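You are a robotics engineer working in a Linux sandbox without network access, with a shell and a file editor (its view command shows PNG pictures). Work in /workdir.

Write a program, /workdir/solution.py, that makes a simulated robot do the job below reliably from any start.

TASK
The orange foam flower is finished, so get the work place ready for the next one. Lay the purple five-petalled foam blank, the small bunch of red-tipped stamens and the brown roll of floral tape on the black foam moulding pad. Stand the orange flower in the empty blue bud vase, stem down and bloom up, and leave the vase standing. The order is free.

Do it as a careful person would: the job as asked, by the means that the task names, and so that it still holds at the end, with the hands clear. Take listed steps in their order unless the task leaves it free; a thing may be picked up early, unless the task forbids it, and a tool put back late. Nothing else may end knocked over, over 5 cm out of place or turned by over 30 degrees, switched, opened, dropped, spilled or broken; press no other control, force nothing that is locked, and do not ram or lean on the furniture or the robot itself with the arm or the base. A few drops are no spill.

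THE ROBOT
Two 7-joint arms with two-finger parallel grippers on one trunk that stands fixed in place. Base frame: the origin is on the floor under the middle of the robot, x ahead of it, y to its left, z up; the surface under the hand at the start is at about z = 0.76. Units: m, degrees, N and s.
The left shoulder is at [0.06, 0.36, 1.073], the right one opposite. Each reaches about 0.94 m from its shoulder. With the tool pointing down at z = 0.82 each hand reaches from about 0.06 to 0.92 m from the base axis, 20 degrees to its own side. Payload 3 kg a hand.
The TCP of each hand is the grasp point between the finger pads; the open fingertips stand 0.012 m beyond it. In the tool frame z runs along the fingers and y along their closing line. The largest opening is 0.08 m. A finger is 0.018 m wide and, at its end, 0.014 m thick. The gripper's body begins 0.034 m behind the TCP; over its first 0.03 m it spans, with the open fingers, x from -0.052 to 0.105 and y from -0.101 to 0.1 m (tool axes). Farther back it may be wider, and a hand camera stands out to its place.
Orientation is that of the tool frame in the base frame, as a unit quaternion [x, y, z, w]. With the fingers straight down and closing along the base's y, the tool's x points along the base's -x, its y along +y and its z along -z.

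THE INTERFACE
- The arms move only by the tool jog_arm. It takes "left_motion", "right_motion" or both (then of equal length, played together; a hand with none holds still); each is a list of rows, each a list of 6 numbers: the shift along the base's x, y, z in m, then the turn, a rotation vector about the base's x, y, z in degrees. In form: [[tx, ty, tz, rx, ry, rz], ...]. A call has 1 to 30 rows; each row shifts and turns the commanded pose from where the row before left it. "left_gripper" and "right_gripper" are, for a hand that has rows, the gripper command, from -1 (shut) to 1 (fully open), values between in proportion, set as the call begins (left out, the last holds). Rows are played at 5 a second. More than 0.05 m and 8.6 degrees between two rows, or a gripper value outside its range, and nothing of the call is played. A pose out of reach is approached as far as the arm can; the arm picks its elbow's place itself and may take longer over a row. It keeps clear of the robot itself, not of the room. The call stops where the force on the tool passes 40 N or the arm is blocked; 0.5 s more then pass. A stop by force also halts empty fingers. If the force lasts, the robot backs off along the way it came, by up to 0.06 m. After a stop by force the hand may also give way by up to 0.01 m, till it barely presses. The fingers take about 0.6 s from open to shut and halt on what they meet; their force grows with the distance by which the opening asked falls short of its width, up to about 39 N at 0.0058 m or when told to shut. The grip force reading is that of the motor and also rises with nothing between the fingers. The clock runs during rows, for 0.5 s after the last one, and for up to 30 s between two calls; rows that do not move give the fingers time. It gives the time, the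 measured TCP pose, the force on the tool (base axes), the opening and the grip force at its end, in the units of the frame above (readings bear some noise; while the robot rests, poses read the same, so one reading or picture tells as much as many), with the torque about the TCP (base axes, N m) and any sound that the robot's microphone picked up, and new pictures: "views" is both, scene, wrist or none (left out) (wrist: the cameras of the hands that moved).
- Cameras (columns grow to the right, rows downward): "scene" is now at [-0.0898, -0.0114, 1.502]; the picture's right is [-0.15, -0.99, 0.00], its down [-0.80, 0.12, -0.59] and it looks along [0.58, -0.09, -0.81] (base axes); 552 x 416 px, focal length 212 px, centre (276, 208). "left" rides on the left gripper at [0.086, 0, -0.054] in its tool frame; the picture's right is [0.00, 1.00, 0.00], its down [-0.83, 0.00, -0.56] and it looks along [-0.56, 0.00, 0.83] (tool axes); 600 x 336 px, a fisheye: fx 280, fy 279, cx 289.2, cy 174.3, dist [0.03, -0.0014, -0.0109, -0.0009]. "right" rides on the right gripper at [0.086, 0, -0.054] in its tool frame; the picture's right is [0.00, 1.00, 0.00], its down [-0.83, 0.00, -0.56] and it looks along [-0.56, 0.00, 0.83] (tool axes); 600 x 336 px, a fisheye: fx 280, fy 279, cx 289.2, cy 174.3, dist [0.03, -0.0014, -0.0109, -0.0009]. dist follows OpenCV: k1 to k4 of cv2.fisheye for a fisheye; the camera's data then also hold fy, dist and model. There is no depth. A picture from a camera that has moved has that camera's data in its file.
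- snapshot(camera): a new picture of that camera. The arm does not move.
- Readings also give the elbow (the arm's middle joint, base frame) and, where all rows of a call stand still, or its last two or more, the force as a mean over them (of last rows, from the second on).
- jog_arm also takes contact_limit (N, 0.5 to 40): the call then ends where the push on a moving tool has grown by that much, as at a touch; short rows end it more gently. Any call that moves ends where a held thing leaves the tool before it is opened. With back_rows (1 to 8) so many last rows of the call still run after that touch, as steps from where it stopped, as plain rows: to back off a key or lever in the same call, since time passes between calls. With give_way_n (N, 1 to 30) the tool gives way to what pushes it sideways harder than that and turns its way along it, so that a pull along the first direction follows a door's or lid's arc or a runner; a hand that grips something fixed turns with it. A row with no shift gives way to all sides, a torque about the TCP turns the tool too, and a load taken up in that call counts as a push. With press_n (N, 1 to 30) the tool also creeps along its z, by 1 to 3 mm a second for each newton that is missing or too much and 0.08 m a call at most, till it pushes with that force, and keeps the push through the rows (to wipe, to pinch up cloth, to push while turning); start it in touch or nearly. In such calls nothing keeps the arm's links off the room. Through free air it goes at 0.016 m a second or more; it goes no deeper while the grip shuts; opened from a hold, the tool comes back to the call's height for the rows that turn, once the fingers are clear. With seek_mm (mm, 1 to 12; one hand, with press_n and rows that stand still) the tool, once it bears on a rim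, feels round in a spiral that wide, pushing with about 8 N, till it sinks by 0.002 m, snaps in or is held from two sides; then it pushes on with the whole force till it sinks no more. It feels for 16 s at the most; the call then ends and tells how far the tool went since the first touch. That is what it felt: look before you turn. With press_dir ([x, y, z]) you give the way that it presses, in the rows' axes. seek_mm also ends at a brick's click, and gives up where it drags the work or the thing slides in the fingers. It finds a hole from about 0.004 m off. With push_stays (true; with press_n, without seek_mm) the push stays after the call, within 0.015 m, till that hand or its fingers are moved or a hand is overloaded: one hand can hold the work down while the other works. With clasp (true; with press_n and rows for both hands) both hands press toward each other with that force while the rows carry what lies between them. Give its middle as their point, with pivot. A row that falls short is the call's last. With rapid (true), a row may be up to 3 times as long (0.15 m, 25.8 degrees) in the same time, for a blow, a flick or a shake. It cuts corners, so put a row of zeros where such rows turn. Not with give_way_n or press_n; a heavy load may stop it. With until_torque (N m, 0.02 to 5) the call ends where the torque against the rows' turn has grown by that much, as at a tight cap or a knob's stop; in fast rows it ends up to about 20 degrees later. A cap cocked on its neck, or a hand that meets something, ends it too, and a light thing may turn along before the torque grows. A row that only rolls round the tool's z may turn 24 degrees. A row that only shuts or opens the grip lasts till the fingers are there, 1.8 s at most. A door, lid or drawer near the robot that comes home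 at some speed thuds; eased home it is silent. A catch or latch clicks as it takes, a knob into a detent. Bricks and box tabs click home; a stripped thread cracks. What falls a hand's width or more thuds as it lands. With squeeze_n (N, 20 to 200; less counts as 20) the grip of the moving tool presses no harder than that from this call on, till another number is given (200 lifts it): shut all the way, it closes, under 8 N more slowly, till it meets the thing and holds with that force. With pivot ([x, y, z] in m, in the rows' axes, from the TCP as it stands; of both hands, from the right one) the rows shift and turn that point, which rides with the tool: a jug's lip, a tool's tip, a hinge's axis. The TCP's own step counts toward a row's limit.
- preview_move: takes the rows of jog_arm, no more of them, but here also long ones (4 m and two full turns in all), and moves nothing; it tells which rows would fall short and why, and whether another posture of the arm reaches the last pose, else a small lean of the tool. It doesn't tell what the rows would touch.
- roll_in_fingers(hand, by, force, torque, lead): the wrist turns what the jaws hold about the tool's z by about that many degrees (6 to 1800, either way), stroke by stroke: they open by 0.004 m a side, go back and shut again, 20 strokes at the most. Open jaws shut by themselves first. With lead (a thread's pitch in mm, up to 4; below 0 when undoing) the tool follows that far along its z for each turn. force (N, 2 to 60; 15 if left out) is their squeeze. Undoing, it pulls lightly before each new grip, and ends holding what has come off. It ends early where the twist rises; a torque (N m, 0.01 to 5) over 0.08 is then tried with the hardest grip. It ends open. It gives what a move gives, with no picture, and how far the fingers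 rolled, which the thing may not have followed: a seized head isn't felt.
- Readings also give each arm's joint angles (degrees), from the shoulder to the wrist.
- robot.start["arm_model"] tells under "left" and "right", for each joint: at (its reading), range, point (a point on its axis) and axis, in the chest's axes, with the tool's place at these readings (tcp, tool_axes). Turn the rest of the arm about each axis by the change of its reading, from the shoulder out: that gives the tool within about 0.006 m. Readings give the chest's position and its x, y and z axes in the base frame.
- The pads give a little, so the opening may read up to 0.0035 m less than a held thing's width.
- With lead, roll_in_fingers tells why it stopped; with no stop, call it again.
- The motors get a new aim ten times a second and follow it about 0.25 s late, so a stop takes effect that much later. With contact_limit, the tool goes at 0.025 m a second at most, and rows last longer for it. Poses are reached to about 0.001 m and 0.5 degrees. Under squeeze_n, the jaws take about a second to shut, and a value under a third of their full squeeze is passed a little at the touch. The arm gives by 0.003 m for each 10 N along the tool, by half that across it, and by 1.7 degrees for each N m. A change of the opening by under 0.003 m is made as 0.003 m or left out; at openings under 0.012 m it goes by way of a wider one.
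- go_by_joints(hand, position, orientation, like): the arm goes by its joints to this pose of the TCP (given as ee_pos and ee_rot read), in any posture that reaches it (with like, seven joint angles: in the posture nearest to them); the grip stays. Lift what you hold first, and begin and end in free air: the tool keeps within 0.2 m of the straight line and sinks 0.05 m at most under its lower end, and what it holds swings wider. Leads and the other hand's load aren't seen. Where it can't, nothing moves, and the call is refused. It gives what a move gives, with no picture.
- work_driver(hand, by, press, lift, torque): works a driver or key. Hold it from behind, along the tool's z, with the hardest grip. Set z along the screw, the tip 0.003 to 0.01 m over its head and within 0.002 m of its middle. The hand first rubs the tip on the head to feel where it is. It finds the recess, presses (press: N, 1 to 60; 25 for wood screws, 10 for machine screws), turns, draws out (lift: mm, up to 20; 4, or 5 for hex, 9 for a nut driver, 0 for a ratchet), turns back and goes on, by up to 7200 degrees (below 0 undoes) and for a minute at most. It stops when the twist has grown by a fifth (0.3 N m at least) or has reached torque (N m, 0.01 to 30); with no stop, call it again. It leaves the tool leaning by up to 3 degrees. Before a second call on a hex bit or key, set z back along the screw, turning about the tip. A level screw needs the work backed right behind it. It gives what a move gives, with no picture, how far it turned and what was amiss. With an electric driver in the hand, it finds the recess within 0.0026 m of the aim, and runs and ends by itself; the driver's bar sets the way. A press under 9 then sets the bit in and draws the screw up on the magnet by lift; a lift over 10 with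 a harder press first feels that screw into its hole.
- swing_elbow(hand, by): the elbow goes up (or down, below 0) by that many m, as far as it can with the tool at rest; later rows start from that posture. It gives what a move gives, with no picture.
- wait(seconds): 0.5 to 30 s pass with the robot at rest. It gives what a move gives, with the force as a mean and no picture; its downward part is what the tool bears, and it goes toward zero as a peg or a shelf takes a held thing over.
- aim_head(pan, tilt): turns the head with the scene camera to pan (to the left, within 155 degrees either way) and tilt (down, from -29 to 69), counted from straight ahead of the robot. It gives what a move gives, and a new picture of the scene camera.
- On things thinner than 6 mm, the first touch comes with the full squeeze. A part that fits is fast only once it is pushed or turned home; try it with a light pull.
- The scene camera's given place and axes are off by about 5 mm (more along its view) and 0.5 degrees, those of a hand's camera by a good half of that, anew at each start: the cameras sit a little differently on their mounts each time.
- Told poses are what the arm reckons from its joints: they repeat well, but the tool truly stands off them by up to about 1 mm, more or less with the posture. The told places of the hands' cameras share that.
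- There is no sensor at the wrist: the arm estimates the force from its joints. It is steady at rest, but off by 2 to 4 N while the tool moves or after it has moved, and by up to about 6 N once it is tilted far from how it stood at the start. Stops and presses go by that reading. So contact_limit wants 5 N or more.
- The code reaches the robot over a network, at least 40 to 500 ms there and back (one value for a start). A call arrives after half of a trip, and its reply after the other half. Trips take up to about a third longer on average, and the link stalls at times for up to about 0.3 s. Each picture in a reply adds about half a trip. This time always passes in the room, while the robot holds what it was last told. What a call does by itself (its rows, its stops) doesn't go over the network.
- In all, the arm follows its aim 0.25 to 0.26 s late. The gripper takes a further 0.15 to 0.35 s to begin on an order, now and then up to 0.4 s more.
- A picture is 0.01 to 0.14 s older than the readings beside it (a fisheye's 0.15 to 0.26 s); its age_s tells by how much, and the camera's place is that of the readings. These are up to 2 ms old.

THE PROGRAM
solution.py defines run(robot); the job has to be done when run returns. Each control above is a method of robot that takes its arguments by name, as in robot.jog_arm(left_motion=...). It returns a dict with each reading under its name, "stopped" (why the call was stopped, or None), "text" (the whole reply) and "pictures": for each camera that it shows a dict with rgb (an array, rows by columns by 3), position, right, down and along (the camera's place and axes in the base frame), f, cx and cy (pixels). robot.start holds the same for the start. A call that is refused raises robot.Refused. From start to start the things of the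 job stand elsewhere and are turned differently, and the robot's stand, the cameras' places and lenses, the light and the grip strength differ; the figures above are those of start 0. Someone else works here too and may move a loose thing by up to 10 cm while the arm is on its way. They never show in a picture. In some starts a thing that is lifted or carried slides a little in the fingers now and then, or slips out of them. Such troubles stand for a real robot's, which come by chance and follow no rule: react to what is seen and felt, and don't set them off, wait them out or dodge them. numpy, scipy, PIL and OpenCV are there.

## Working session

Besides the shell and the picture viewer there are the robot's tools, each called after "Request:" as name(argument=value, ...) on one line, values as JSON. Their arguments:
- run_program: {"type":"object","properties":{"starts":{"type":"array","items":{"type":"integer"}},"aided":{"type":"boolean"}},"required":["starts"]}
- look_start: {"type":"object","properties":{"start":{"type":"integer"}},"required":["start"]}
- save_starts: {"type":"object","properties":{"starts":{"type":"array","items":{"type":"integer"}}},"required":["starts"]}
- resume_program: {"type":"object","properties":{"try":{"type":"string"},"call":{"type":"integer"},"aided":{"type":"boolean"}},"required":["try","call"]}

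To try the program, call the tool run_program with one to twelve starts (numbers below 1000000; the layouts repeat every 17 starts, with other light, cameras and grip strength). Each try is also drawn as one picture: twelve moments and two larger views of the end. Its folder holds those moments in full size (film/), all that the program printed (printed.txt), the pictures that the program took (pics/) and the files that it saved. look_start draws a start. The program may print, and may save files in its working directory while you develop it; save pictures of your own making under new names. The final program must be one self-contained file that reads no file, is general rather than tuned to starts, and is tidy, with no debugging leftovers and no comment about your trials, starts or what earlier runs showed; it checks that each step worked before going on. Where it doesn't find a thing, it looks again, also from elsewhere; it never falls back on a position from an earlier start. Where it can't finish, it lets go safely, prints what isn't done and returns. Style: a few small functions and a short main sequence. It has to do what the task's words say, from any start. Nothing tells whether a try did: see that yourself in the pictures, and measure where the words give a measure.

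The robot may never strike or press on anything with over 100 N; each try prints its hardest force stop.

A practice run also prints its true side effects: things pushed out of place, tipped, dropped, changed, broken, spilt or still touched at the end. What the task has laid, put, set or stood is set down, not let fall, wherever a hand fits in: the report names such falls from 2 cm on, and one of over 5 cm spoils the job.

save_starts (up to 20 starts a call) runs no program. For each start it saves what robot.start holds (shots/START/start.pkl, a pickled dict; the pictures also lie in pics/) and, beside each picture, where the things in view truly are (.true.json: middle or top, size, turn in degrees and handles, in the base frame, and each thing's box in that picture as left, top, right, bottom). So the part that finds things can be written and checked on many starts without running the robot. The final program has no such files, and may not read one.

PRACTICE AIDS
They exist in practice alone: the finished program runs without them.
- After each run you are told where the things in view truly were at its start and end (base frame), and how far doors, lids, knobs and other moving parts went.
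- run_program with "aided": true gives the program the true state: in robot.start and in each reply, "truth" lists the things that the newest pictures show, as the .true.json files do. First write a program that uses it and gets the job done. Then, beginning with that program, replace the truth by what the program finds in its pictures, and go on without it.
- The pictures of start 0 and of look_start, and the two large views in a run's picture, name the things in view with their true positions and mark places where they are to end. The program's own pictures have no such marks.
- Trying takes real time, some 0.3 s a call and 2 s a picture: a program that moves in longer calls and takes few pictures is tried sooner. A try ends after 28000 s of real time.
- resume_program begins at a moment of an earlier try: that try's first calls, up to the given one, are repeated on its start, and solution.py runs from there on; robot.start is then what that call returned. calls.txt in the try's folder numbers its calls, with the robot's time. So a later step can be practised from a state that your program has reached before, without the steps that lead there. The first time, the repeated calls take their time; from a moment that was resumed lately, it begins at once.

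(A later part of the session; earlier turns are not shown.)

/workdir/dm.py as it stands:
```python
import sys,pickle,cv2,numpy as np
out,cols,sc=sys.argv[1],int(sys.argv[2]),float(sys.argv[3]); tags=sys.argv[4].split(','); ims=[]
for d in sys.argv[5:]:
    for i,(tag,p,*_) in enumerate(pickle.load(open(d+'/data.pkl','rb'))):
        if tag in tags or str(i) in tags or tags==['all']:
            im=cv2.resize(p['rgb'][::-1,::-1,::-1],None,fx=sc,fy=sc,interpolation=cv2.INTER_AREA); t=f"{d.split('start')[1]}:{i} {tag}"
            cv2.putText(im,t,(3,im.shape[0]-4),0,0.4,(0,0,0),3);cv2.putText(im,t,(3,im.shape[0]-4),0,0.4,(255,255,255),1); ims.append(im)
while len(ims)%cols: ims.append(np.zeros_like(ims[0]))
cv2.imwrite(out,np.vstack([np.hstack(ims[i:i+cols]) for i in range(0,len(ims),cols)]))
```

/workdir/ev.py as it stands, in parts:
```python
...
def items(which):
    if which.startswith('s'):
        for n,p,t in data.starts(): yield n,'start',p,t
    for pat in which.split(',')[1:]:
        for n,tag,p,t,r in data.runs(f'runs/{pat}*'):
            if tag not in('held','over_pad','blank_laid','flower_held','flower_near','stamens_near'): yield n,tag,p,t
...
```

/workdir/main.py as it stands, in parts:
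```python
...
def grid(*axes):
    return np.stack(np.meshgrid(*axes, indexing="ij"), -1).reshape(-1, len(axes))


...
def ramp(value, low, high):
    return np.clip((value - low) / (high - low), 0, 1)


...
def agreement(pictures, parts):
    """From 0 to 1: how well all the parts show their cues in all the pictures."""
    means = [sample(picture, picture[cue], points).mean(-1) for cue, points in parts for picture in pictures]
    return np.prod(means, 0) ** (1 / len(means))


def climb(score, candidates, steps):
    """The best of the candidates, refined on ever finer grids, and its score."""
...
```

Request:
run_program(starts=[59,48,43,44,52,62], aided=true)

```text
start 59: the program ran to its end; ended at 219 s after 138 calls; force stops 0; side effects: none; picture: runs/017_start59/film.png
truly, at the start (base frame, m): floral tape roll middle [0.44, -0.029, 0.766], turned -170.0 degrees; moulding pad middle [0.757, -0.103, 0.766]; foam flower blank middle [0.55, -0.2, 0.76], its own corners [[0.526, -0.219, 0.76], [0.56, -0.228, 0.76], [0.58, -0.195, 0.76], [0.551, -0.171, 0.76]], 100% lying open; stamen bunch middle [0.418, -0.268, 0.763], turned 73.0 degrees; foam flower middle [0.578, 0.073, 0.775], turned -90.0 degrees; blue bud vase top [0.754, 0.057, 0.768], turned 86.0 degrees; foam leaf middle [0.686, 0.26, 0.764], its own corners [[0.675, 0.283, 0.764], [0.671, 0.242, 0.764], [0.692, 0.237, 0.764], [0.705, 0.277, 0.764]], 100% lying open; bud vase middle [0.754, 0.057, 0.812], turned 86.0 degrees; blank tray middle [0.725, 0.31, 0.767], turned -90.0 degrees; foam flower blank middle [0.683, -0.255, 0.763], its own corners [[0.652, -0.256, 0.763], [0.674, -0.283, 0.763], [0.71, -0.269, 0.763], [0.702, -0.233, 0.763]], 100% lying open;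 foam leaf middle [0.685, 0.362, 0.764], its own corners [[0.667, 0.38, 0.764], [0.677, 0.34, 0.764], [0.698, 0.342, 0.764], [0.697, 0.384, 0.764]], 100% lying open; foam flower blank middle [0.761, 0.31, 0.764], its own corners [[0.731, 0.306, 0.764], [0.755, 0.281, 0.764], [0.789, 0.299, 0.764], [0.777, 0.334, 0.764]], 100% lying open; foam flower blank middle [0.761, 0.384, 0.764], its own corners [[0.733, 0.396, 0.764], [0.741, 0.362, 0.764], [0.78, 0.36, 0.764], [0.787, 0.396, 0.764]], 100% lying open; foam flower blank middle [0.741, -0.06, 0.769], its own corners [[0.714, -0.048, 0.769], [0.722, -0.082, 0.769], [0.76, -0.084, 0.769], [0.768, -0.048, 0.769]], 100% lying open; iron middle [0.886, -0.336, 0.858], turned -63.0 degrees; ball tool middle [0.873, 0.29, 0.77], turned 90.0 degrees
truly, at the end (base frame, m): floral tape roll middle [0.782, -0.106, 0.775], turned -165.0 degrees; moulding pad middle [0.757, -0.103, 0.766]; foam flower blank middle [0.724, -0.122, 0.771], its own corners [[0.701, -0.138, 0.772], [0.736, -0.145, 0.769], [0.751, -0.11, 0.769], [0.721, -0.099, 0.771]], 93% lying open; stamen bunch middle [0.787, -0.176, 0.771], turned 95.0 degrees; foam flower middle [0.746, 0.055, 0.855], turned -150.0 degrees; blue bud vase top [0.754, 0.057, 0.768], turned 86.0 degrees; foam leaf middle [0.685, 0.362, 0.764], its own corners [[0.667, 0.38, 0.764], [0.677, 0.34, 0.764], [0.698, 0.342, 0.764], [0.697, 0.384, 0.764]], 100% lying open; foam flower blank middle [0.683, -0.255, 0.763], its own corners [[0.652, -0.256, 0.763], [0.674, -0.283, 0.763], [0.71, -0.269, 0.763], [0.702, -0.233, 0.763]], 100% lying open; sponge middle [0.705, -0.535, 0.776]; art brush middle [0.645, -0.62, 0.765], turned -88.0 degrees; foam leaf middle [0.686, 0.26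, 0.764], its own corners [[0.675, 0.283, 0.764], [0.671, 0.242, 0.764], [0.692, 0.237, 0.764], [0.705, 0.277, 0.764]], 100% lying open; blank tray middle [0.725, 0.31, 0.767], turned -90.0 degrees; foam flower blank middle [0.761, 0.384, 0.764], its own corners [[0.733, 0.396, 0.764], [0.741, 0.362, 0.764], [0.78, 0.36, 0.764], [0.787, 0.396, 0.764]], 100% lying open
All done.

start 48: the program ran to its end; ended at 203 s after 138 calls; force stops 0; side effects: none; picture: runs/017_start48/film.png
truly, at the start (base frame, m): floral tape roll middle [0.4, -0.221, 0.766], turned 159.0 degrees; moulding pad middle [0.707, -0.053, 0.766]; foam flower blank middle [0.5, -0.15, 0.76], its own corners [[0.476, -0.169, 0.76], [0.51, -0.178, 0.76], [0.53, -0.145, 0.76], [0.501, -0.121, 0.76]], 100% lying open; stamen bunch middle [0.49, -0.21, 0.763], turned -65.0 degrees; foam flower middle [0.528, 0.123, 0.775], turned -90.0 degrees; blue bud vase top [0.693, 0.078, 0.768], turned 83.0 degrees; foam flower blank middle [0.633, -0.205, 0.763], its own corners [[0.602, -0.206, 0.763], [0.624, -0.233, 0.763], [0.66, -0.219, 0.763], [0.652, -0.183, 0.763]], 100% lying open; iron middle [0.836, -0.286, 0.858], turned -63.0 degrees; iron heat dial middle [0.827, -0.268, 0.846], turned to 0.0 degrees (shut 0.0, open 270.0); sponge middle [0.655, -0.485, 0.776]; bud vase middle [0.693, 0.078, 0.812], turned 83.0 degrees; foam leaf middle [0.636, 0.31, 0.764], its own corners [[0.625, 0.333, 0.764], [0.621, 0.292, 0.764], [0.642, 0.287, 0.764], [0.655, 0.327, 0.764]], 100% lying open; art brush middle [0.595, -0.57, 0.765], turned -88.0 degrees; cutting mat middle [0.775, -0.1, 0.761], turned -90.0 degrees; foam flower blank middle [0.691, -0.01, 0.769], its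 own corners [[0.664, 0.002, 0.769], [0.672, -0.032, 0.769], [0.71, -0.034, 0.769], [0.718, 0.002, 0.769]], 100% lying open; blank tray middle [0.675, 0.36, 0.767], turned -90.0 degrees
truly, at the end (base frame, m): floral tape roll middle [0.735, -0.053, 0.775], turned 164.0 degrees; moulding pad middle [0.707, -0.053, 0.766]; foam flower blank middle [0.674, -0.076, 0.773], its own corners [[0.655, -0.094, 0.772], [0.688, -0.095, 0.77], [0.703, -0.069, 0.77], [0.669, -0.052, 0.771]], 91% lying open; stamen bunch middle [0.685, -0.127, 0.771], turned -85.0 degrees; foam flower middle [0.689, 0.084, 0.855], turned -151.0 degrees; blue bud vase top [0.693, 0.078, 0.768], turned 83.0 degrees; foam leaf middle [0.635, 0.412, 0.764], its own corners [[0.617, 0.43, 0.764], [0.627, 0.39, 0.764], [0.648, 0.392, 0.764], [0.647, 0.434, 0.764]], 100% lying open; sponge middle [0.655, -0.485, 0.776]; art brush middle [0.595, -0.57, 0.765], turned -88.0 degrees; foam leaf middle [0.636, 0.31, 0.764], its own corners [[0.625, 0.333, 0.764], [0.621, 0.292, 0.764], [0.642, 0.287, 0.764], [0.655, 0.327, 0.764]], 100% lying open; blank tray middle [0.675, 0.36, 0.767], turned -90.0 degrees; foam flower blank middle [0.633, -0.205, 0.763], its own corners [[0.602, -0.206, 0.763], [0.624, -0.233, 0.763], [0.66, -0.219, 0.763], [0.652, -0.183, 0.763]], 100% lying open; foam flower blank middle [0.711, 0.434, 0.764], its own corners [[0.683, 0.446, 0.764], [0.691, 0.412, 0.764], [0.73, 0.41, 0.764], [0.737, 0.446, 0.764]], 100% lying open; foam flower blank middle [0.711, 0.36, 0.764], its own corners [[0.681, 0.356, 0.764], [0.706, 0.331, 0.764], [0.739, 0.349, 0.764], [0.727, 0.384, 0.764]], 100% lying open; index card middle [0.655, -0.625, 0.761], turned -93.0 degrees
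truly, parts that move: iron heat dial turns from 0 (shut) to 270 (open) degrees: 0 at the start, 0 to 0 on the way, 0 at the end
All done.

start 43: the program ran to its end; ended at 373 s after 203 calls; force stops 0; side effects: none; picture: runs/017_start43/film.png
truly, at the start (base frame, m): floral tape roll middle [0.446, -0.104, 0.766], turned 99.0 degrees; moulding pad middle [0.757, -0.103, 0.766]; foam flower blank middle [0.55, -0.2, 0.76], its own corners [[0.526, -0.219, 0.76], [0.56, -0.228, 0.76], [0.58, -0.195, 0.76], [0.551, -0.171, 0.76]], 100% lying open; stamen bunch middle [0.479, -0.301, 0.763], turned -87.0 degrees; foam flower middle [0.578, 0.073, 0.775], turned -90.0 degrees; blue bud vase top [0.763, 0.03, 0.768], turned 66.0 degrees; foam leaf middle [0.686, 0.26, 0.764], its own corners [[0.675, 0.284, 0.764], [0.671, 0.242, 0.764], [0.692, 0.238, 0.764], [0.705, 0.277, 0.764]], 100% lying open; blank tray middle [0.725, 0.31, 0.767], turned -90.0 degrees; foam leaf middle [0.685, 0.362, 0.764], its own corners [[0.667, 0.38, 0.764], [0.677, 0.34, 0.764], [0.698, 0.343, 0.764], [0.697, 0.385, 0.764]], 100% lying open; foam flower blank middle [0.683, -0.255, 0.763], its own corners [[0.652, -0.256, 0.763], [0.674, -0.283, 0.763], [0.71, -0.269, 0.763], [0.702, -0.233, 0.763]], 100% lying open; foam flower blank middle [0.761, 0.31, 0.764], its own corners [[0.731, 0.306, 0.764], [0.755, 0.281, 0.764], [0.789, 0.299, 0.764], [0.777, 0.334, 0.764]], 100% lying open; foam flower blank middle [0.761, 0.384, 0.764], its own corners [[0.733, 0.396, 0.764], [0.741, 0.362, 0.764], [0.78, 0.36, 0.764], [0.787, 0.397, 0.764]], 100% lying open; bud vase middle [0.763, 0.03, 0.812], turned 66.0 degrees; iron middle [0.886, -0.336, 0.858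], turned -63.0 degrees; sponge middle [0.705, -0.535, 0.776]; ball tool middle [0.873, 0.29, 0.77], turned 90.0 degrees
truly, at the end (base frame, m): floral tape roll middle [0.783, -0.104, 0.775], turned 111.0 degrees; moulding pad middle [0.757, -0.103, 0.766]; foam flower blank middle [0.723, -0.122, 0.771], its own corners [[0.697, -0.133, 0.77], [0.73, -0.148, 0.777], [0.754, -0.122, 0.771], [0.729, -0.095, 0.772]], 100% lying open; stamen bunch middle [0.789, -0.173, 0.769], turned -82.0 degrees; foam flower middle [0.756, 0.034, 0.855], turned -149.0 degrees; blue bud vase top [0.763, 0.03, 0.768], turned 66.0 degrees; foam leaf middle [0.685, 0.362, 0.764], its own corners [[0.667, 0.38, 0.764], [0.677, 0.34, 0.764], [0.698, 0.343, 0.764], [0.697, 0.385, 0.764]], 100% lying open; foam flower blank middle [0.683, -0.255, 0.763], its own corners [[0.652, -0.256, 0.763], [0.674, -0.283, 0.763], [0.71, -0.269, 0.763], [0.702, -0.233, 0.763]], 100% lying open; sponge middle [0.705, -0.535, 0.776]; art brush middle [0.645, -0.62, 0.765], turned -88.0 degrees; foam leaf middle [0.686, 0.26, 0.764], its own corners [[0.675, 0.284, 0.764], [0.671, 0.242, 0.764], [0.692, 0.238, 0.764], [0.705, 0.277, 0.764]], 100% lying open; blank tray middle [0.725, 0.31, 0.767], turned -90.0 degrees; foam flower blank middle [0.761, 0.384, 0.764], its own corners [[0.733, 0.396, 0.764], [0.741, 0.362, 0.764], [0.78, 0.36, 0.764], [0.787, 0.397, 0.764]], 100% lying open
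stamens: stopped in row 5 (right hand): the held thing left the tool; the commanded pose is now the measured one
flower: its stem could not be lined up with the vase
All done.

start 44: the program ran to its end; ended at 421 s after 216 calls; force stops 0; side effects: none; picture: runs/017_start44/film.png
truly, at the start (base frame, m): floral tape roll middle [0.427, -0.078, 0.766], turned -31.0 degrees; moulding pad middle [0.757, -0.053, 0.766]; foam flower blank middle [0.55, -0.15, 0.76], its own corners [[0.526, -0.169, 0.76], [0.56, -0.178, 0.76], [0.58, -0.145, 0.76], [0.551, -0.121, 0.76]], 100% lying open; stamen bunch middle [0.572, -0.348, 0.763], turned 128.0 degrees; foam flower middle [0.578, 0.123, 0.775], turned -90.0 degrees; blue bud vase top [0.769, 0.1, 0.768], turned 107.0 degrees; foam leaf middle [0.686, 0.31, 0.764], its own corners [[0.675, 0.333, 0.764], [0.671, 0.292, 0.764], [0.692, 0.287, 0.764], [0.705, 0.327, 0.764]], 100% lying open; foam flower blank middle [0.683, -0.205, 0.763], its own corners [[0.652, -0.206, 0.763], [0.674, -0.233, 0.763], [0.71, -0.219, 0.763], [0.702, -0.183, 0.763]], 100% lying open; blank tray middle [0.725, 0.36, 0.767], turned -90.0 degrees; foam leaf middle [0.685, 0.412, 0.764], its own corners [[0.667, 0.43, 0.764], [0.677, 0.39, 0.764], [0.698, 0.392, 0.764], [0.697, 0.434, 0.764]], 100% lying open; foam flower blank middle [0.761, 0.36, 0.764], its own corners [[0.731, 0.356, 0.764], [0.756, 0.331, 0.764], [0.789, 0.349, 0.764], [0.777, 0.384, 0.764]], 100% lying open; bud vase middle [0.769, 0.1, 0.812], turned 107.0 degrees; foam flower blank middle [0.761, 0.434, 0.764], its own corners [[0.733, 0.446, 0.764], [0.741, 0.412, 0.764], [0.78, 0.41, 0.764], [0.787, 0.446, 0.764]], 100% lying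 open; foam flower blank middle [0.741, -0.01, 0.769], its own corners [[0.714, 0.002, 0.769], [0.722, -0.032, 0.769], [0.76, -0.034, 0.769], [0.768, 0.002, 0.769]], 100% lying open; iron middle [0.886, -0.286, 0.858], turned -63.0 degrees; cutting mat middle [0.825, -0.1, 0.761], turned -90.0 degrees
truly, at the end (base frame, m): floral tape roll middle [0.785, -0.062, 0.775], turned -21.0 degrees; moulding pad middle [0.757, -0.053, 0.766]; foam flower blank middle [0.729, -0.074, 0.773], its own corners [[0.705, -0.087, 0.775], [0.736, -0.098, 0.77], [0.759, -0.071, 0.769], [0.73, -0.05, 0.776]], 94% lying open; stamen bunch middle [0.789, -0.125, 0.773], turned 90.0 degrees; foam flower middle [0.762, 0.1, 0.853], turned -150.0 degrees; blue bud vase top [0.769, 0.1, 0.768], turned 107.0 degrees; foam leaf middle [0.685, 0.412, 0.764], its own corners [[0.667, 0.43, 0.764], [0.677, 0.39, 0.764], [0.698, 0.392, 0.764], [0.697, 0.434, 0.764]], 100% lying open; sponge middle [0.705, -0.485, 0.776]; art brush middle [0.645, -0.57, 0.765], turned -88.0 degrees; foam leaf middle [0.686, 0.31, 0.764], its own corners [[0.675, 0.333, 0.764], [0.671, 0.292, 0.764], [0.692, 0.287, 0.764], [0.705, 0.327, 0.764]], 100% lying open; blank tray middle [0.725, 0.36, 0.767], turned -90.0 degrees; foam flower blank middle [0.683, -0.205, 0.763], its own corners [[0.652, -0.206, 0.763], [0.674, -0.233, 0.763], [0.71, -0.219, 0.763], [0.702, -0.183, 0.763]], 100% lying open; foam flower blank middle [0.761, 0.434, 0.764], its own corners [[0.733, 0.446, 0.764], [0.741, 0.412, 0.764], [0.78, 0.41, 0.764], [0.787, 0.446, 0.764]], 100% lying open
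truly, parts that move: iron heat dial turns from 0 (shut) to 270 (open) degrees: 0 at the start, 0 to 0 on the way, 0 at the end
stamens: stopped in row 7 (right hand): the held thing left the tool; the commanded pose is now the measured one
stamens: it is not between the fingers
stamens: it is not between the fingers
All done.

start 52: the program ran to its end; ended at 711 s after 470 calls; force stops 0; side effects: none; picture: runs/017_start52/film.png
truly, at the start (base frame, m): floral tape roll middle [0.414, -0.097, 0.766], turned 2.0 degrees; moulding pad middle [0.757, -0.053, 0.766]; foam flower blank middle [0.55, -0.15, 0.76], its own corners [[0.526, -0.169, 0.76], [0.56, -0.178, 0.76], [0.58, -0.145, 0.76], [0.551, -0.121, 0.76]], 100% lying open; stamen bunch middle [0.579, -0.005, 0.763], turned -137.0 degrees; foam flower middle [0.578, 0.123, 0.775], turned -90.0 degrees; blue bud vase top [0.716, 0.134, 0.768], turned -19.0 degrees; iron middle [0.886, -0.286, 0.858], turned -63.0 degrees; foam flower blank middle [0.683, -0.205, 0.763], its own corners [[0.652, -0.206, 0.763], [0.674, -0.233, 0.763], [0.71, -0.219, 0.763], [0.702, -0.183, 0.763]], 100% lying open; foam leaf middle [0.686, 0.31, 0.764], its own corners [[0.675, 0.333, 0.764], [0.671, 0.292, 0.764], [0.692, 0.287, 0.764], [0.705, 0.327, 0.764]], 100% lying open; foam leaf middle [0.685, 0.412, 0.764], its own corners [[0.667, 0.43, 0.764], [0.677, 0.39, 0.764], [0.698, 0.392, 0.764], [0.697, 0.434, 0.764]], 100% lying open; blank tray middle [0.725, 0.36, 0.767], turned -90.0 degrees; cutting mat middle [0.825, -0.1, 0.761], turned -90.0 degrees; foam flower blank middle [0.761, 0.36, 0.764], its own corners [[0.731, 0.356, 0.764], [0.756, 0.331, 0.764], [0.789, 0.349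, 0.764], [0.777, 0.384, 0.764]], 100% lying open; foam flower blank middle [0.741, -0.01, 0.769], its own corners [[0.714, 0.002, 0.769], [0.722, -0.032, 0.769], [0.76, -0.034, 0.769], [0.768, 0.002, 0.769]], 100% lying open; foam flower blank middle [0.761, 0.434, 0.764], its own corners [[0.733, 0.446, 0.764], [0.741, 0.412, 0.764], [0.78, 0.41, 0.764], [0.787, 0.446, 0.764]], 100% lying open; bud vase middle [0.716, 0.134, 0.812], turned -19.0 degrees
truly, at the end (base frame, m): floral tape roll middle [0.788, -0.066, 0.777], turned 15.0 degrees; moulding pad middle [0.751, -0.045, 0.768]; foam flower blank middle [0.741, -0.108, 0.782], its own corners [[0.724, -0.124, 0.783], [0.756, -0.112, 0.776], [0.764, -0.104, 0.793], [0.739, -0.092, 0.777]], 59% lying open; stamen bunch middle [0.763, -0.152, 0.764], turned -33.0 degrees; foam flower middle [0.712, 0.139, 0.857], turned -150.0 degrees; blue bud vase top [0.716, 0.134, 0.771], turned -18.0 degrees; foam leaf middle [0.685, 0.412, 0.764], its own corners [[0.667, 0.43, 0.764], [0.677, 0.39, 0.764], [0.698, 0.392, 0.764], [0.697, 0.434, 0.764]], 100% lying open; sponge middle [0.705, -0.485, 0.776]; art brush middle [0.645, -0.57, 0.765], turned -88.0 degrees; foam leaf middle [0.686, 0.31, 0.764], its own corners [[0.675, 0.333, 0.764], [0.671, 0.292, 0.764], [0.692, 0.287, 0.764], [0.705, 0.327, 0.764]], 100% lying open; blank tray middle [0.725, 0.36, 0.767], turned -90.0 degrees; foam flower blank middle [0.683, -0.206, 0.766], its own corners [[0.653, -0.206, 0.766], [0.675, -0.234, 0.766], [0.71, -0.22, 0.766], [0.702, -0.183, 0.766]], 100% lying open; foam flower blank middle [0.761, 0.434, 0.764], its own corners [[0.733, 0.446, 0.764], [0.741, 0.412, 0.764], [0.78, 0.41, 0.764], [0.787, 0.446, 0.764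]], 100% lying open
truly, parts that move: iron heat dial turns from 0 (shut) to 270 (open) degrees: 0 at the start, 0 to 0 on the way, 0 at the end
stamens: stopped in row 2 (right hand): the held thing left the tool; the commanded pose is now the measured one
stamens: something is in the fingers' way
stamens: something is in the fingers' way
stamens: it is not between the fingers
stamens: something is in the fingers' way
Not done: purple blank, stamens

start 62: the program ran to its end; ended at 283 s after 191 calls; force stops 0; side effects: none; picture: runs/017_start62/film.png
truly, at the start (base frame, m): floral tape roll middle [0.551, -0.18, 0.766], turned -107.0 degrees; moulding pad middle [0.807, -0.153, 0.766]; foam flower blank middle [0.6, -0.25, 0.76], its own corners [[0.576, -0.269, 0.76], [0.61, -0.278, 0.76], [0.63, -0.245, 0.76], [0.601, -0.221, 0.76]], 100% lying open; stamen bunch middle [0.568, -0.461, 0.763], turned -124.0 degrees; foam flower middle [0.628, 0.023, 0.775], turned -90.0 degrees; blue bud vase top [0.757, 0.007, 0.768], turned -98.0 degrees; bud vase middle [0.757, 0.007, 0.812], turned -98.0 degrees; foam leaf middle [0.736, 0.21, 0.764], its own corners [[0.725, 0.233, 0.764], [0.721, 0.192, 0.764], [0.742, 0.187, 0.764], [0.755, 0.227, 0.764]], 100% lying open; blank tray middle [0.775, 0.26, 0.767], turned -90.0 degrees; foam leaf middle [0.735, 0.312, 0.764], its own corners [[0.717, 0.33, 0.764], [0.727, 0.29, 0.764], [0.748, 0.292, 0.764], [0.747, 0.334, 0.764]], 100% lying open; foam flower blank middle [0.811, 0.26, 0.764], its own corners [[0.781, 0.256, 0.764], [0.805, 0.231, 0.764], [0.839, 0.249, 0.764], [0.827, 0.284, 0.764]], 100% lying open; foam flower blank middle [0.791, -0.11, 0.769], its own corners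 [[0.764, -0.098, 0.769], [0.772, -0.132, 0.769], [0.81, -0.134, 0.769], [0.818, -0.098, 0.769]], 100% lying open; foam flower blank middle [0.811, 0.334, 0.764], its own corners [[0.783, 0.346, 0.764], [0.791, 0.312, 0.764], [0.83, 0.31, 0.764], [0.837, 0.346, 0.764]], 100% lying open; foam flower blank middle [0.733, -0.305, 0.763], its own corners [[0.702, -0.306, 0.763], [0.724, -0.333, 0.763], [0.76, -0.319, 0.763], [0.752, -0.283, 0.763]], 100% lying open; ball tool middle [0.923, 0.24, 0.77], turned 90.0 degrees; finished foam flower middle [0.923, 0.006, 0.773], turned -90.0 degrees
truly, at the end (base frame, m): floral tape roll middle [0.835, -0.157, 0.775], turned -101.0 degrees; moulding pad middle [0.807, -0.153, 0.766]; foam flower blank middle [0.776, -0.173, 0.773], its own corners [[0.756, -0.189, 0.776], [0.786, -0.194, 0.769], [0.805, -0.169, 0.769], [0.773, -0.148, 0.772]], 93% lying open; stamen bunch middle [0.785, -0.227, 0.771], turned -83.0 degrees; foam flower middle [0.75, 0.006, 0.853], turned -152.0 degrees; blue bud vase top [0.757, 0.007, 0.768], turned -98.0 degrees; foam flower blank middle [0.733, -0.305, 0.763], its own corners [[0.702, -0.306, 0.763], [0.724, -0.333, 0.763], [0.76, -0.319, 0.763], [0.752, -0.283, 0.763]], 100% lying open; foam leaf middle [0.735, 0.312, 0.764], its own corners [[0.717, 0.33, 0.764], [0.727, 0.29, 0.764], [0.748, 0.292, 0.764], [0.747, 0.334, 0.764]], 100% lying open
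truly, parts that move: iron heat dial turns from 0 (shut) to 270 (open) degrees: 0 at the start, 0 to 0 on the way, 0 at the end
flower: its stem could not be lined up with the vase
All done.
```

```bash
cd /workdir && cat > lg.sh <<'E'
# lg.sh run pattern before after
grep -h -B${3:-0} -A${4:-0} -E "$2" runs/$1/log.txt | sed -E 's/ q\[[^]]*\]//; s/stopped in row/row/; s/\((right|left) hand\): the//; s/head_for//; s/lay_on_pad\///' | cut -c1-170
E
for s in 43 44 52; do echo == $s; sh lg.sh 017_start$s "left the tool" 9 2; done; sh lg.sh 012_start24 "left the tool" 4 0
```

```text
== 43
63 r find/move/ [0.5019, -0.2989, 1.0199] a[ 5. -0.] F[-1.5, 0.2, 0.1] o0.0798 0.1  
65 r hover_over/move/ [0.5022, -0.2996, 0.8698] a[5. 0.] F[-1.4, 1.4, 0.3] o0.0428 0.0  
PIC 8 hover_over
   stamens [0.4829, -0.3021, 3.8] 0.92
67 r move/ [0.502, -0.3002, 0.8111] a[ 4. -0.] F[-1.9, 0.4, 2.2] o0.0428 0.0  
69 r touch/ [0.5021, -0.301, 0.7748] a[ 4. -0.] F[-1.6, -0.2, 0.8] o0.0428 0.1  
71 r touch/ [0.5019, -0.301, 0.7725] a[ 4. -0.] F[-2.1, 0.4, 2.0] o0.0428 0.0 STOP row 4  force on the tool changed by as much as was asked; the commanded pose now l 
73 r grip/stay [0.5019, -0.301, 0.7725] a[ 4. -0.] F[-1.9, 0.4, 1.7] o0.0266 21.0  
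74 r move/ [0.5018, -0.3006, 0.8096] a[ 4. -0.] F[0.0, 1.1, 0.1] o0.0266 20.3  
76 r move/ [0.6102, -0.1748, 0.8104] a[5. 0.] F[-2.0, -1.2, 0.6] o0.0207 0.0 STOP row 5  held thing left the tool; the commanded pose is now the measured one 
78 r put_back/let_go/stay [0.6102, -0.175, 0.8106] a[5. 0.] F[-1.9, -1.3, 0.8] o0.0357 0.0  
80 r run/park/ [0.6104, -0.1756, 1.0502] a[5. 0.] F[-1.7, 0.9, 0.5] o0.0357 0.0  
== 44
81 r find/move/ [0.5491, -0.3649, 1.0197] a[39.  0.] F[1.0, 0.4, -0.7] o0.0794 0.1  
83 r hover_over/move/ [0.549, -0.3643, 0.8697] a[39. -0.] F[0.4, 0.7, 1.3] o0.0425 0.0  
PIC 9 hover_over
   stamens [0.5634, -0.3527, -141.2] 0.99
85 r move/ [0.5495, -0.3649, 0.8104] a[39.  0.] F[2.5, 1.0, -0.6] o0.0425 0.0  
88 r touch/ [0.5488, -0.3648, 0.7756] a[39. -0.] F[1.2, 0.6, -0.4] o0.0425 0.1  
90 r touch/ [0.5489, -0.3647, 0.7723] a[39. -0.] F[1.4, 0.9, -0.2] o0.0425 0.0 STOP row 6  force on the tool changed by as much as was asked; the commanded pose now l 
92 r grip/stay [0.549, -0.3647, 0.7723] a[39. -0.] F[1.5, 0.9, -0.3] o0.0266 19.4  
94 r move/ [0.5481, -0.3645, 0.8096] a[39. -0.] F[1.5, 0.1, -0.5] o0.0266 19.4  
96 r move/ [0.6021, -0.1592, 0.8103] a[10.  0.] F[1.6, -0.3, 0.1] o0.022 0.1 STOP row 7  held thing left the tool; the commanded pose is now the measured one 
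98 r put_back/let_go/stay [0.6021, -0.159, 0.8106] a[10.  0.] F[1.0, -0.3, 0.2] o0.0359 0.1  
100 r run/park/ [0.602, -0.1598, 1.0495] a[10.  0.] F[1.2, 0.2, -0.3] o0.0359 0.2  
== 52
   stamens [0.5815, -0.0104, -44.725] 0.85
115 r find/move/ [0.5949, -0.024, 1.0194] a[-45.  -1.] F[-1.2, -1.3, 0.3] o0.08 0.0  
117 r hover_over/move/ [0.5945, -0.0231, 0.8697] a[-44.  -0.] F[-1.4, -0.3, 0.5] o0.043 0.0  
PIC 16 hover_over
   stamens [0.5829, -0.0101, -43.45] 0.99
118 r move/ [0.5976, -0.0224, 0.8107] a[-43.   0.] F[-0.7, 0.4, -0.2] o0.043 0.1  
121 r touch/ [0.5971, -0.0227, 0.776] a[-43.   0.] F[-1.2, 0.2, 0.1] o0.043 0.1  
123 r touch/ [0.5973, -0.0221, 0.7721] a[-43.   0.] F[-1.3, -0.1, -0.5] o0.043 0.0 STOP row 6  force on the tool changed by as much as was asked; the commanded pose now l
125 r grip/stay [0.5973, -0.0231, 0.7723] a[-43.   0.] F[-0.4, -0.2, -0.8] o0.0266 19.3  
126 r move/ [0.5971, -0.0233, 0.8096] a[-43.   0.] F[-1.3, -0.5, -0.8] o0.021 0.8 STOP row 2  held thing left the tool; the commanded pose is now the measured one 
128 r put_back/let_go/stay [0.5971, -0.0232, 0.8097] a[-43.   0.] F[-1.2, -0.2, -0.4] o0.0359 0.1  
130 r run/park/ [0.5971, -0.0234, 1.0498] a[-43.   0.] F[0.0, 0.0, -0.9] o0.0359 0.0  
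70 r touch/ [0.5023, -0.143, 0.7783] a[-13.  -0.] F[0.5, -1.1, -1.1] o0.043 0.1  
71 r touch/ [0.5022, -0.1435, 0.7723] a[-13.  -0.] F[1.0, -0.2, 1.5] o0.043 0.1 STOP row 4  force on the tool changed by as much as was asked; the commanded pose now l 
73 r grip/stay [0.5023, -0.1435, 0.7722] a[-13.  -0.] F[0.9, -0.3, 1.3] o0.0264 30.6  
74 r move/ [0.5017, -0.1428, 0.8103] a[-13.  -0.] F[0.9, -1.0, -1.9] o0.0264 30.6  
76 r move/ [0.5887, -0.1611, 0.8094] a[-3. -0.] F[0.9, -0.9, -0.8] o0.0221 0.1 STOP row 3  held thing left the tool; the commanded pose is now the measured one 
```

```bash
cd /workdir && for s in 43 62 59; do echo == $s; sh lg.sh 017_start$s "stem_end|   vase|l stand_flower/thread_stem|l.*thread_stem/head" | cut -c1-130; done
```

```text
== 43
   vase [0.7613, 0.031, 0.0] 0.87
--
   vase [0.7627, 0.0302, 0.0] 0.88
   stem_end None grip [0.7616 0.0315 1.0208]
--
   vase [0.7611, 0.031, 0.0] 0.87
--
   vase [0.7628, 0.0306, 0.0] 0.87
   stem_end [-1.30e-03  1.00e-04 -1.25e-01] grip [0.7604 0.0305 1.0235]
--
   vase [0.7623, 0.0303, 0.0] 0.88
   stem_end [-0.0016 -0.0012 -0.125 ] grip [0.764  0.0307 1.023 ]
--
326 l stand_flower/thread_stem/ [0.7636, 0.0317, 0.9672] a[-80.  82.] F[-2.7, 1.3, -2.5] o0.0015 35.0  
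--
   vase [0.7627, 0.0304, 0.0] 0.86
   stem_end [-1.10e-03  1.00e-04 -1.25e-01] grip [0.7636 0.0317 0.9672]
== 62
   vase [0.7582, 0.0119, 0.0] 0.88
--
   vase [0.7571, 0.0075, 0.0] 0.89
   stem_end [-0.0017  0.0014 -0.125 ] grip [0.758  0.0125 1.0213]
--
   vase [0.757, 0.0076, 0.0] 0.90
   stem_end None grip [0.7594 0.0057 1.0211]
--
   vase [0.7577, 0.0117, 0.0] 0.90
--
   vase [0.7594, 0.0082, 0.0] 0.89
   stem_end [ 0.0014  0.0004 -0.125 ] grip [0.7575 0.0117 1.0222]
--
   vase [0.7564, 0.0069, 0.0] 0.90
   stem_end [-0.0025 -0.002  -0.125 ] grip [0.7578 0.0079 1.0225]
--
244 l stand_flower/thread_stem/ [0.7587, 0.0085, 0.9665] a[-80.  82.] F[-0.1, -0.3, -0.2] o0.0015 39.9  
--
   vase [0.7564, 0.0065, 0.0] 0.89
   stem_end [ 0.0004  0.     -0.125 ] grip [0.7587 0.0085 0.9665]
== 59
   vase [0.7533, 0.0542, 0.0] 0.80
--
   vase [0.7495, 0.0557, 0.0] 0.84
   stem_end [-0.0046  0.0024 -0.125 ] grip [0.7534 0.0542 1.0227]
--
177 l stand_flower/thread_stem/ [0.7544, 0.0531, 0.9669] a[-80.  82.] F[0.0, -2.6, 2.6] o0.0015 39.2  
--
   vase [0.7496, 0.0545, 0.0] 0.83
   stem_end [-0.0038  0.0049 -0.125 ] grip [0.7544 0.0531 0.9669]
```

```bash
cd /workdir && python3 dm.py v/a.png 3 0.8 side_views runs/017_start43 runs/017_start62; sh lg.sh 017_start43 "PIC.*side" | tr '\n' ' '; sh lg.sh 017_start43 "stem_end None" 14 12 | cut -c1-120
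```

```text
PIC 23 side_views -- PIC 24 side_views -- PIC 29 side_views -- PIC 30 side_views -- PIC 31 side_views -- PIC 32 side_views -- PIC 33 side_views -- PIC 34 side_views    flower [0.6151, 0.0722, -2.0071] 0.85
202 l stand_flower/move/ [0.6149, 0.0717, 0.8304] a[-2. -0.] F[0.1, 2.3, -0.4] o0.0401 0.1  
205 l run/stand_flower/ [0.6151, 0.0725, 0.7805] a[-2. -0.] F[1.4, 1.1, -0.3] o0.0401 0.0  
207 l stand_flower/grip/stay [0.6149, 0.0725, 0.7802] a[-2.  0.] F[1.7, 1.6, -0.7] o0.0013 34.6  
208 l stand_flower/move/ [0.5857, 0.0717, 0.8201] a[-2.  0.] F[1.4, 0.6, -0.3] o0.0013 34.7  
212 l stand_flower/move/ [0.5849, 0.1013, 0.9297] a[-40.  40.] F[0.5, 2.0, -1.6] o0.0013 34.9  
216 l stand_flower/move/ [0.6149, 0.1318, 1.0236] a[-80.  82.] F[0.7, 1.0, -5.2] o0.0013 34.8  
218 l stand_flower/move/ [0.7616, 0.0315, 1.0208] a[-80.  82.] F[-0.1, 0.9, -2.4] o0.0013 35.4  
220 r stand_flower/move/ [0.4505, -0.2495, 1.0795] a[30. 25.] F[-0.5, 0.4, -1.0] o0.0796 0.0  
222 r side_views/move/ [0.7141, -0.1425, 1.0633] a[75. 25.] F[-1.3, 0.7, 0.3] o0.0796 0.0  
PIC 23 side_views
225 r side_views/move/ [0.6069, -0.0585, 1.066] a[30. 25.] F[-2.1, 0.5, 1.1] o0.0796 0.0  
PIC 24 side_views
   vase [0.7627, 0.0302, 0.0] 0.88
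   stem_end None grip [0.7616 0.0315 1.0208]
234 l run/put_back/ [0.6154, 0.1315, 1.0246] a[-80.  82.] F[0.2, -0.3, -4.4] o0.0013 35.2  
240 l run/put_back/ [0.5844, 0.101, 0.9303] a[-40.  40.] F[-0.5, 0.3, -0.9] o0.0013 35.1  
245 l run/put_back/ [0.586, 0.0723, 0.819] a[-3.  0.] F[1.6, 0.9, -1.5] o0.0013 34.8  
248 l run/put_back/ [0.6152, 0.0732, 0.7813] a[-2.  0.] F[-0.6, 2.8, 2.7] o0.0013 35.3  
250 l put_back/let_go/stay [0.6152, 0.0727, 0.7803] a[-2.  0.] F[0.6, 2.3, -1.3] o0.0699 0.0  
252 r run/park/ [0.6062, -0.0582, 1.05] a[30. 25.] F[-1.2, 2.1, 1.6] o0.0796 0.0  
255 r run/park/ [0.4212, -0.401, 1.05] a[ 0. -0.] F[-1.1, 1.2, 0.7] o0.0796 0.1  
259 l run/park/ [0.6149, 0.0726, 1.0501] a[-2.  0.] F[1.1, 0.1, -1.6] o0.0699 0.0  
262 l run/park/ [0.4203, 0.4495, 1.0505] a[0. 0.] F[1.5, 0.0, 0.5] o0.08 0.1  
268 r run/view_pad/ [0.5798, -0.0809, 1.0501] a[0. 0.] F[-2.1, -0.6, 0.8] o0.0796 0.0  
PIC 25 view_pad
   pad [0.7521, -0.1038, 4.95] 0.94
```

View /workdir/v/a.png

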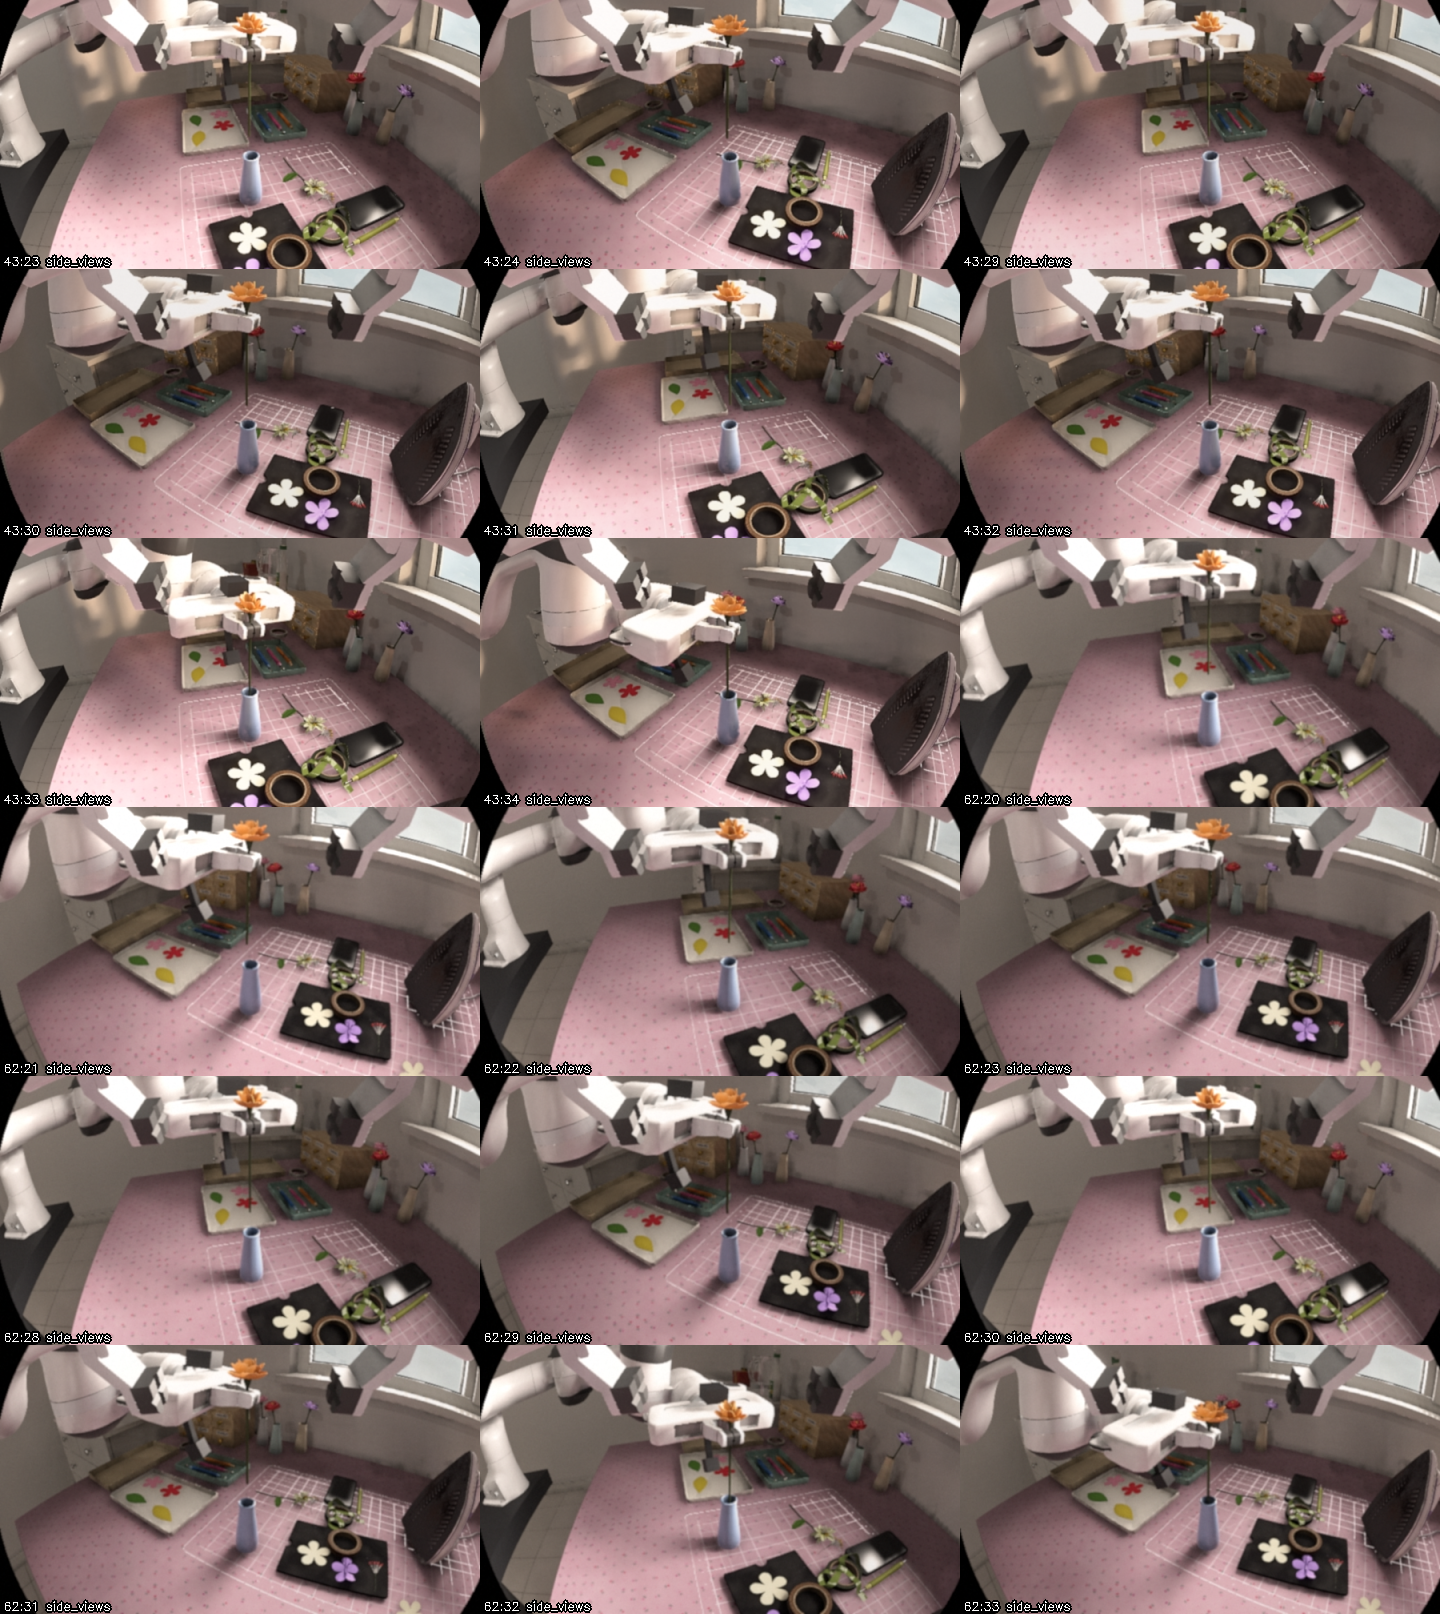

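```bash
cd /workdir && cat > se.py <<'E'
import glob,pickle,re,numpy as np,cv2,main as M
np.set_printoptions(precision=2,suppress=True,linewidth=220)
pairs=[]
for d in sorted(glob.glob('runs/012*')+glob.glob('runs/01[7-9]*')+glob.glob('runs/0[2-9]*')):
    try: D=pickle.load(open(d+'/data.pkl','rb'))
    except Exception: continue
    ids=[]
    for l in open(d+'/log.txt'):
        if l.startswith('PIC'): ids.append(int(l.split()[1]))
        if 'stem_end' in l:
            g=np.array(re.search(r'grip \[(.*)\]',l).group(1).split(),float); pairs.append((d[5:]+':%d'%ids[-1],[D[i][1] for i in ids[-2:]],g))
def cues(p):
    rgb=cv2.GaussianBlur(p['rgb'].astype(np.float32),(0,0),0.6).transpose(2,0,1); L=np.log(rgb+8)
    bh=lambda x,n=11:cv2.morphologyEx(x,cv2.MORPH_BLACKHAT,np.ones((n,n)))
    h=lambda x,n=11:cv2.morphologyEx(x,cv2.MORPH_BLACKHAT,np.ones((1,n)))
    o={'old':M.ramp(bh(np.log(rgb.mean(0)+8)),.06,.6),'B':M.ramp(bh(L[2]),.06,.6),'Bh':M.ramp(h(L[2]),.06,.5),
       'grn':M.ramp(h((L[0]+L[2])/2-L[1]),.04,.25),'mix':M.ramp(h(L[0]+L[2]-1.3*L[1]),.08,.6),'mix2':M.ramp(h(L[2]+0.5*L[0]-L[1]),.06,.45)}
    return {**p,**o}
R={}
for n,ps,g in pairs:
    ps=[cues(p) for p in ps]
    sh=np.linspace(.4,.92,24)[:,None]; ends=g+M.grid(np.arange(-.02,.02,.002),np.arange(-.06,.06,.002),[-M.STEM])
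    for c in('old','B','Bh','grn','mix','mix2'):
        f=lambda t:M.agreement(ps,[(c,g+sh*(t[:,None]-g))])
        e,s=M.climb(f,ends,[.003,.003,0]); far=np.linalg.norm(ends-e,axis=1)>.012
        R.setdefault(c,[]).append((s,f(ends[far]).max(),*((e-g)[:2]*1000)))
print(len(pairs))
for c,r in R.items():
    r=np.array(r); print(c,'score',np.percentile(r[:,0],[0,10,50]),'second',np.percentile(r[:,1],[50,100]),'ratio min %.2f'%(r[:,0]/r[:,1]).min(),'dev from mix',np.abs(r[:,2:]-np.array(R['mix'])[:,2:]).max(0),'range',r[:,2:].min(0),r[:,2:].max(0))
E
python3 se.py
```

```text
25
old score [0.3  0.35 0.53] second [0.33 0.53] ratio min 1.07 dev from mix [1.67 1.59] range [-4.56 -2.5 ] [6.71 9.45]
B score [0.44 0.51 0.76] second [0.43 0.54] ratio min 1.22 dev from mix [1.44 1.52] range [-4.41 -2.37] [6.79 9.54]
Bh score [0.41 0.49 0.78] second [0.32 0.51] ratio min 1.28 dev from mix [1.57 1.61] range [-4.28 -2.96] [6.66 9.79]
grn score [0.08 0.12 0.33] second [0.13 0.24] ratio min 1.40 dev from mix [ 6.44 29.93] range [ -3.87 -28.6 ] [ 7.94 10.41]
mix score [0.37 0.39 0.69] second [0.19 0.39] ratio min 1.46 dev from mix [0. 0.] range [-4.66 -2.42] [7.08 9.91]
mix2 score [0.41 0.43 0.75] second [0.22 0.38] ratio min 1.58 dev from mix [0.17 0.24] range [-4.6 -2.4] [7.06 9.88]
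```

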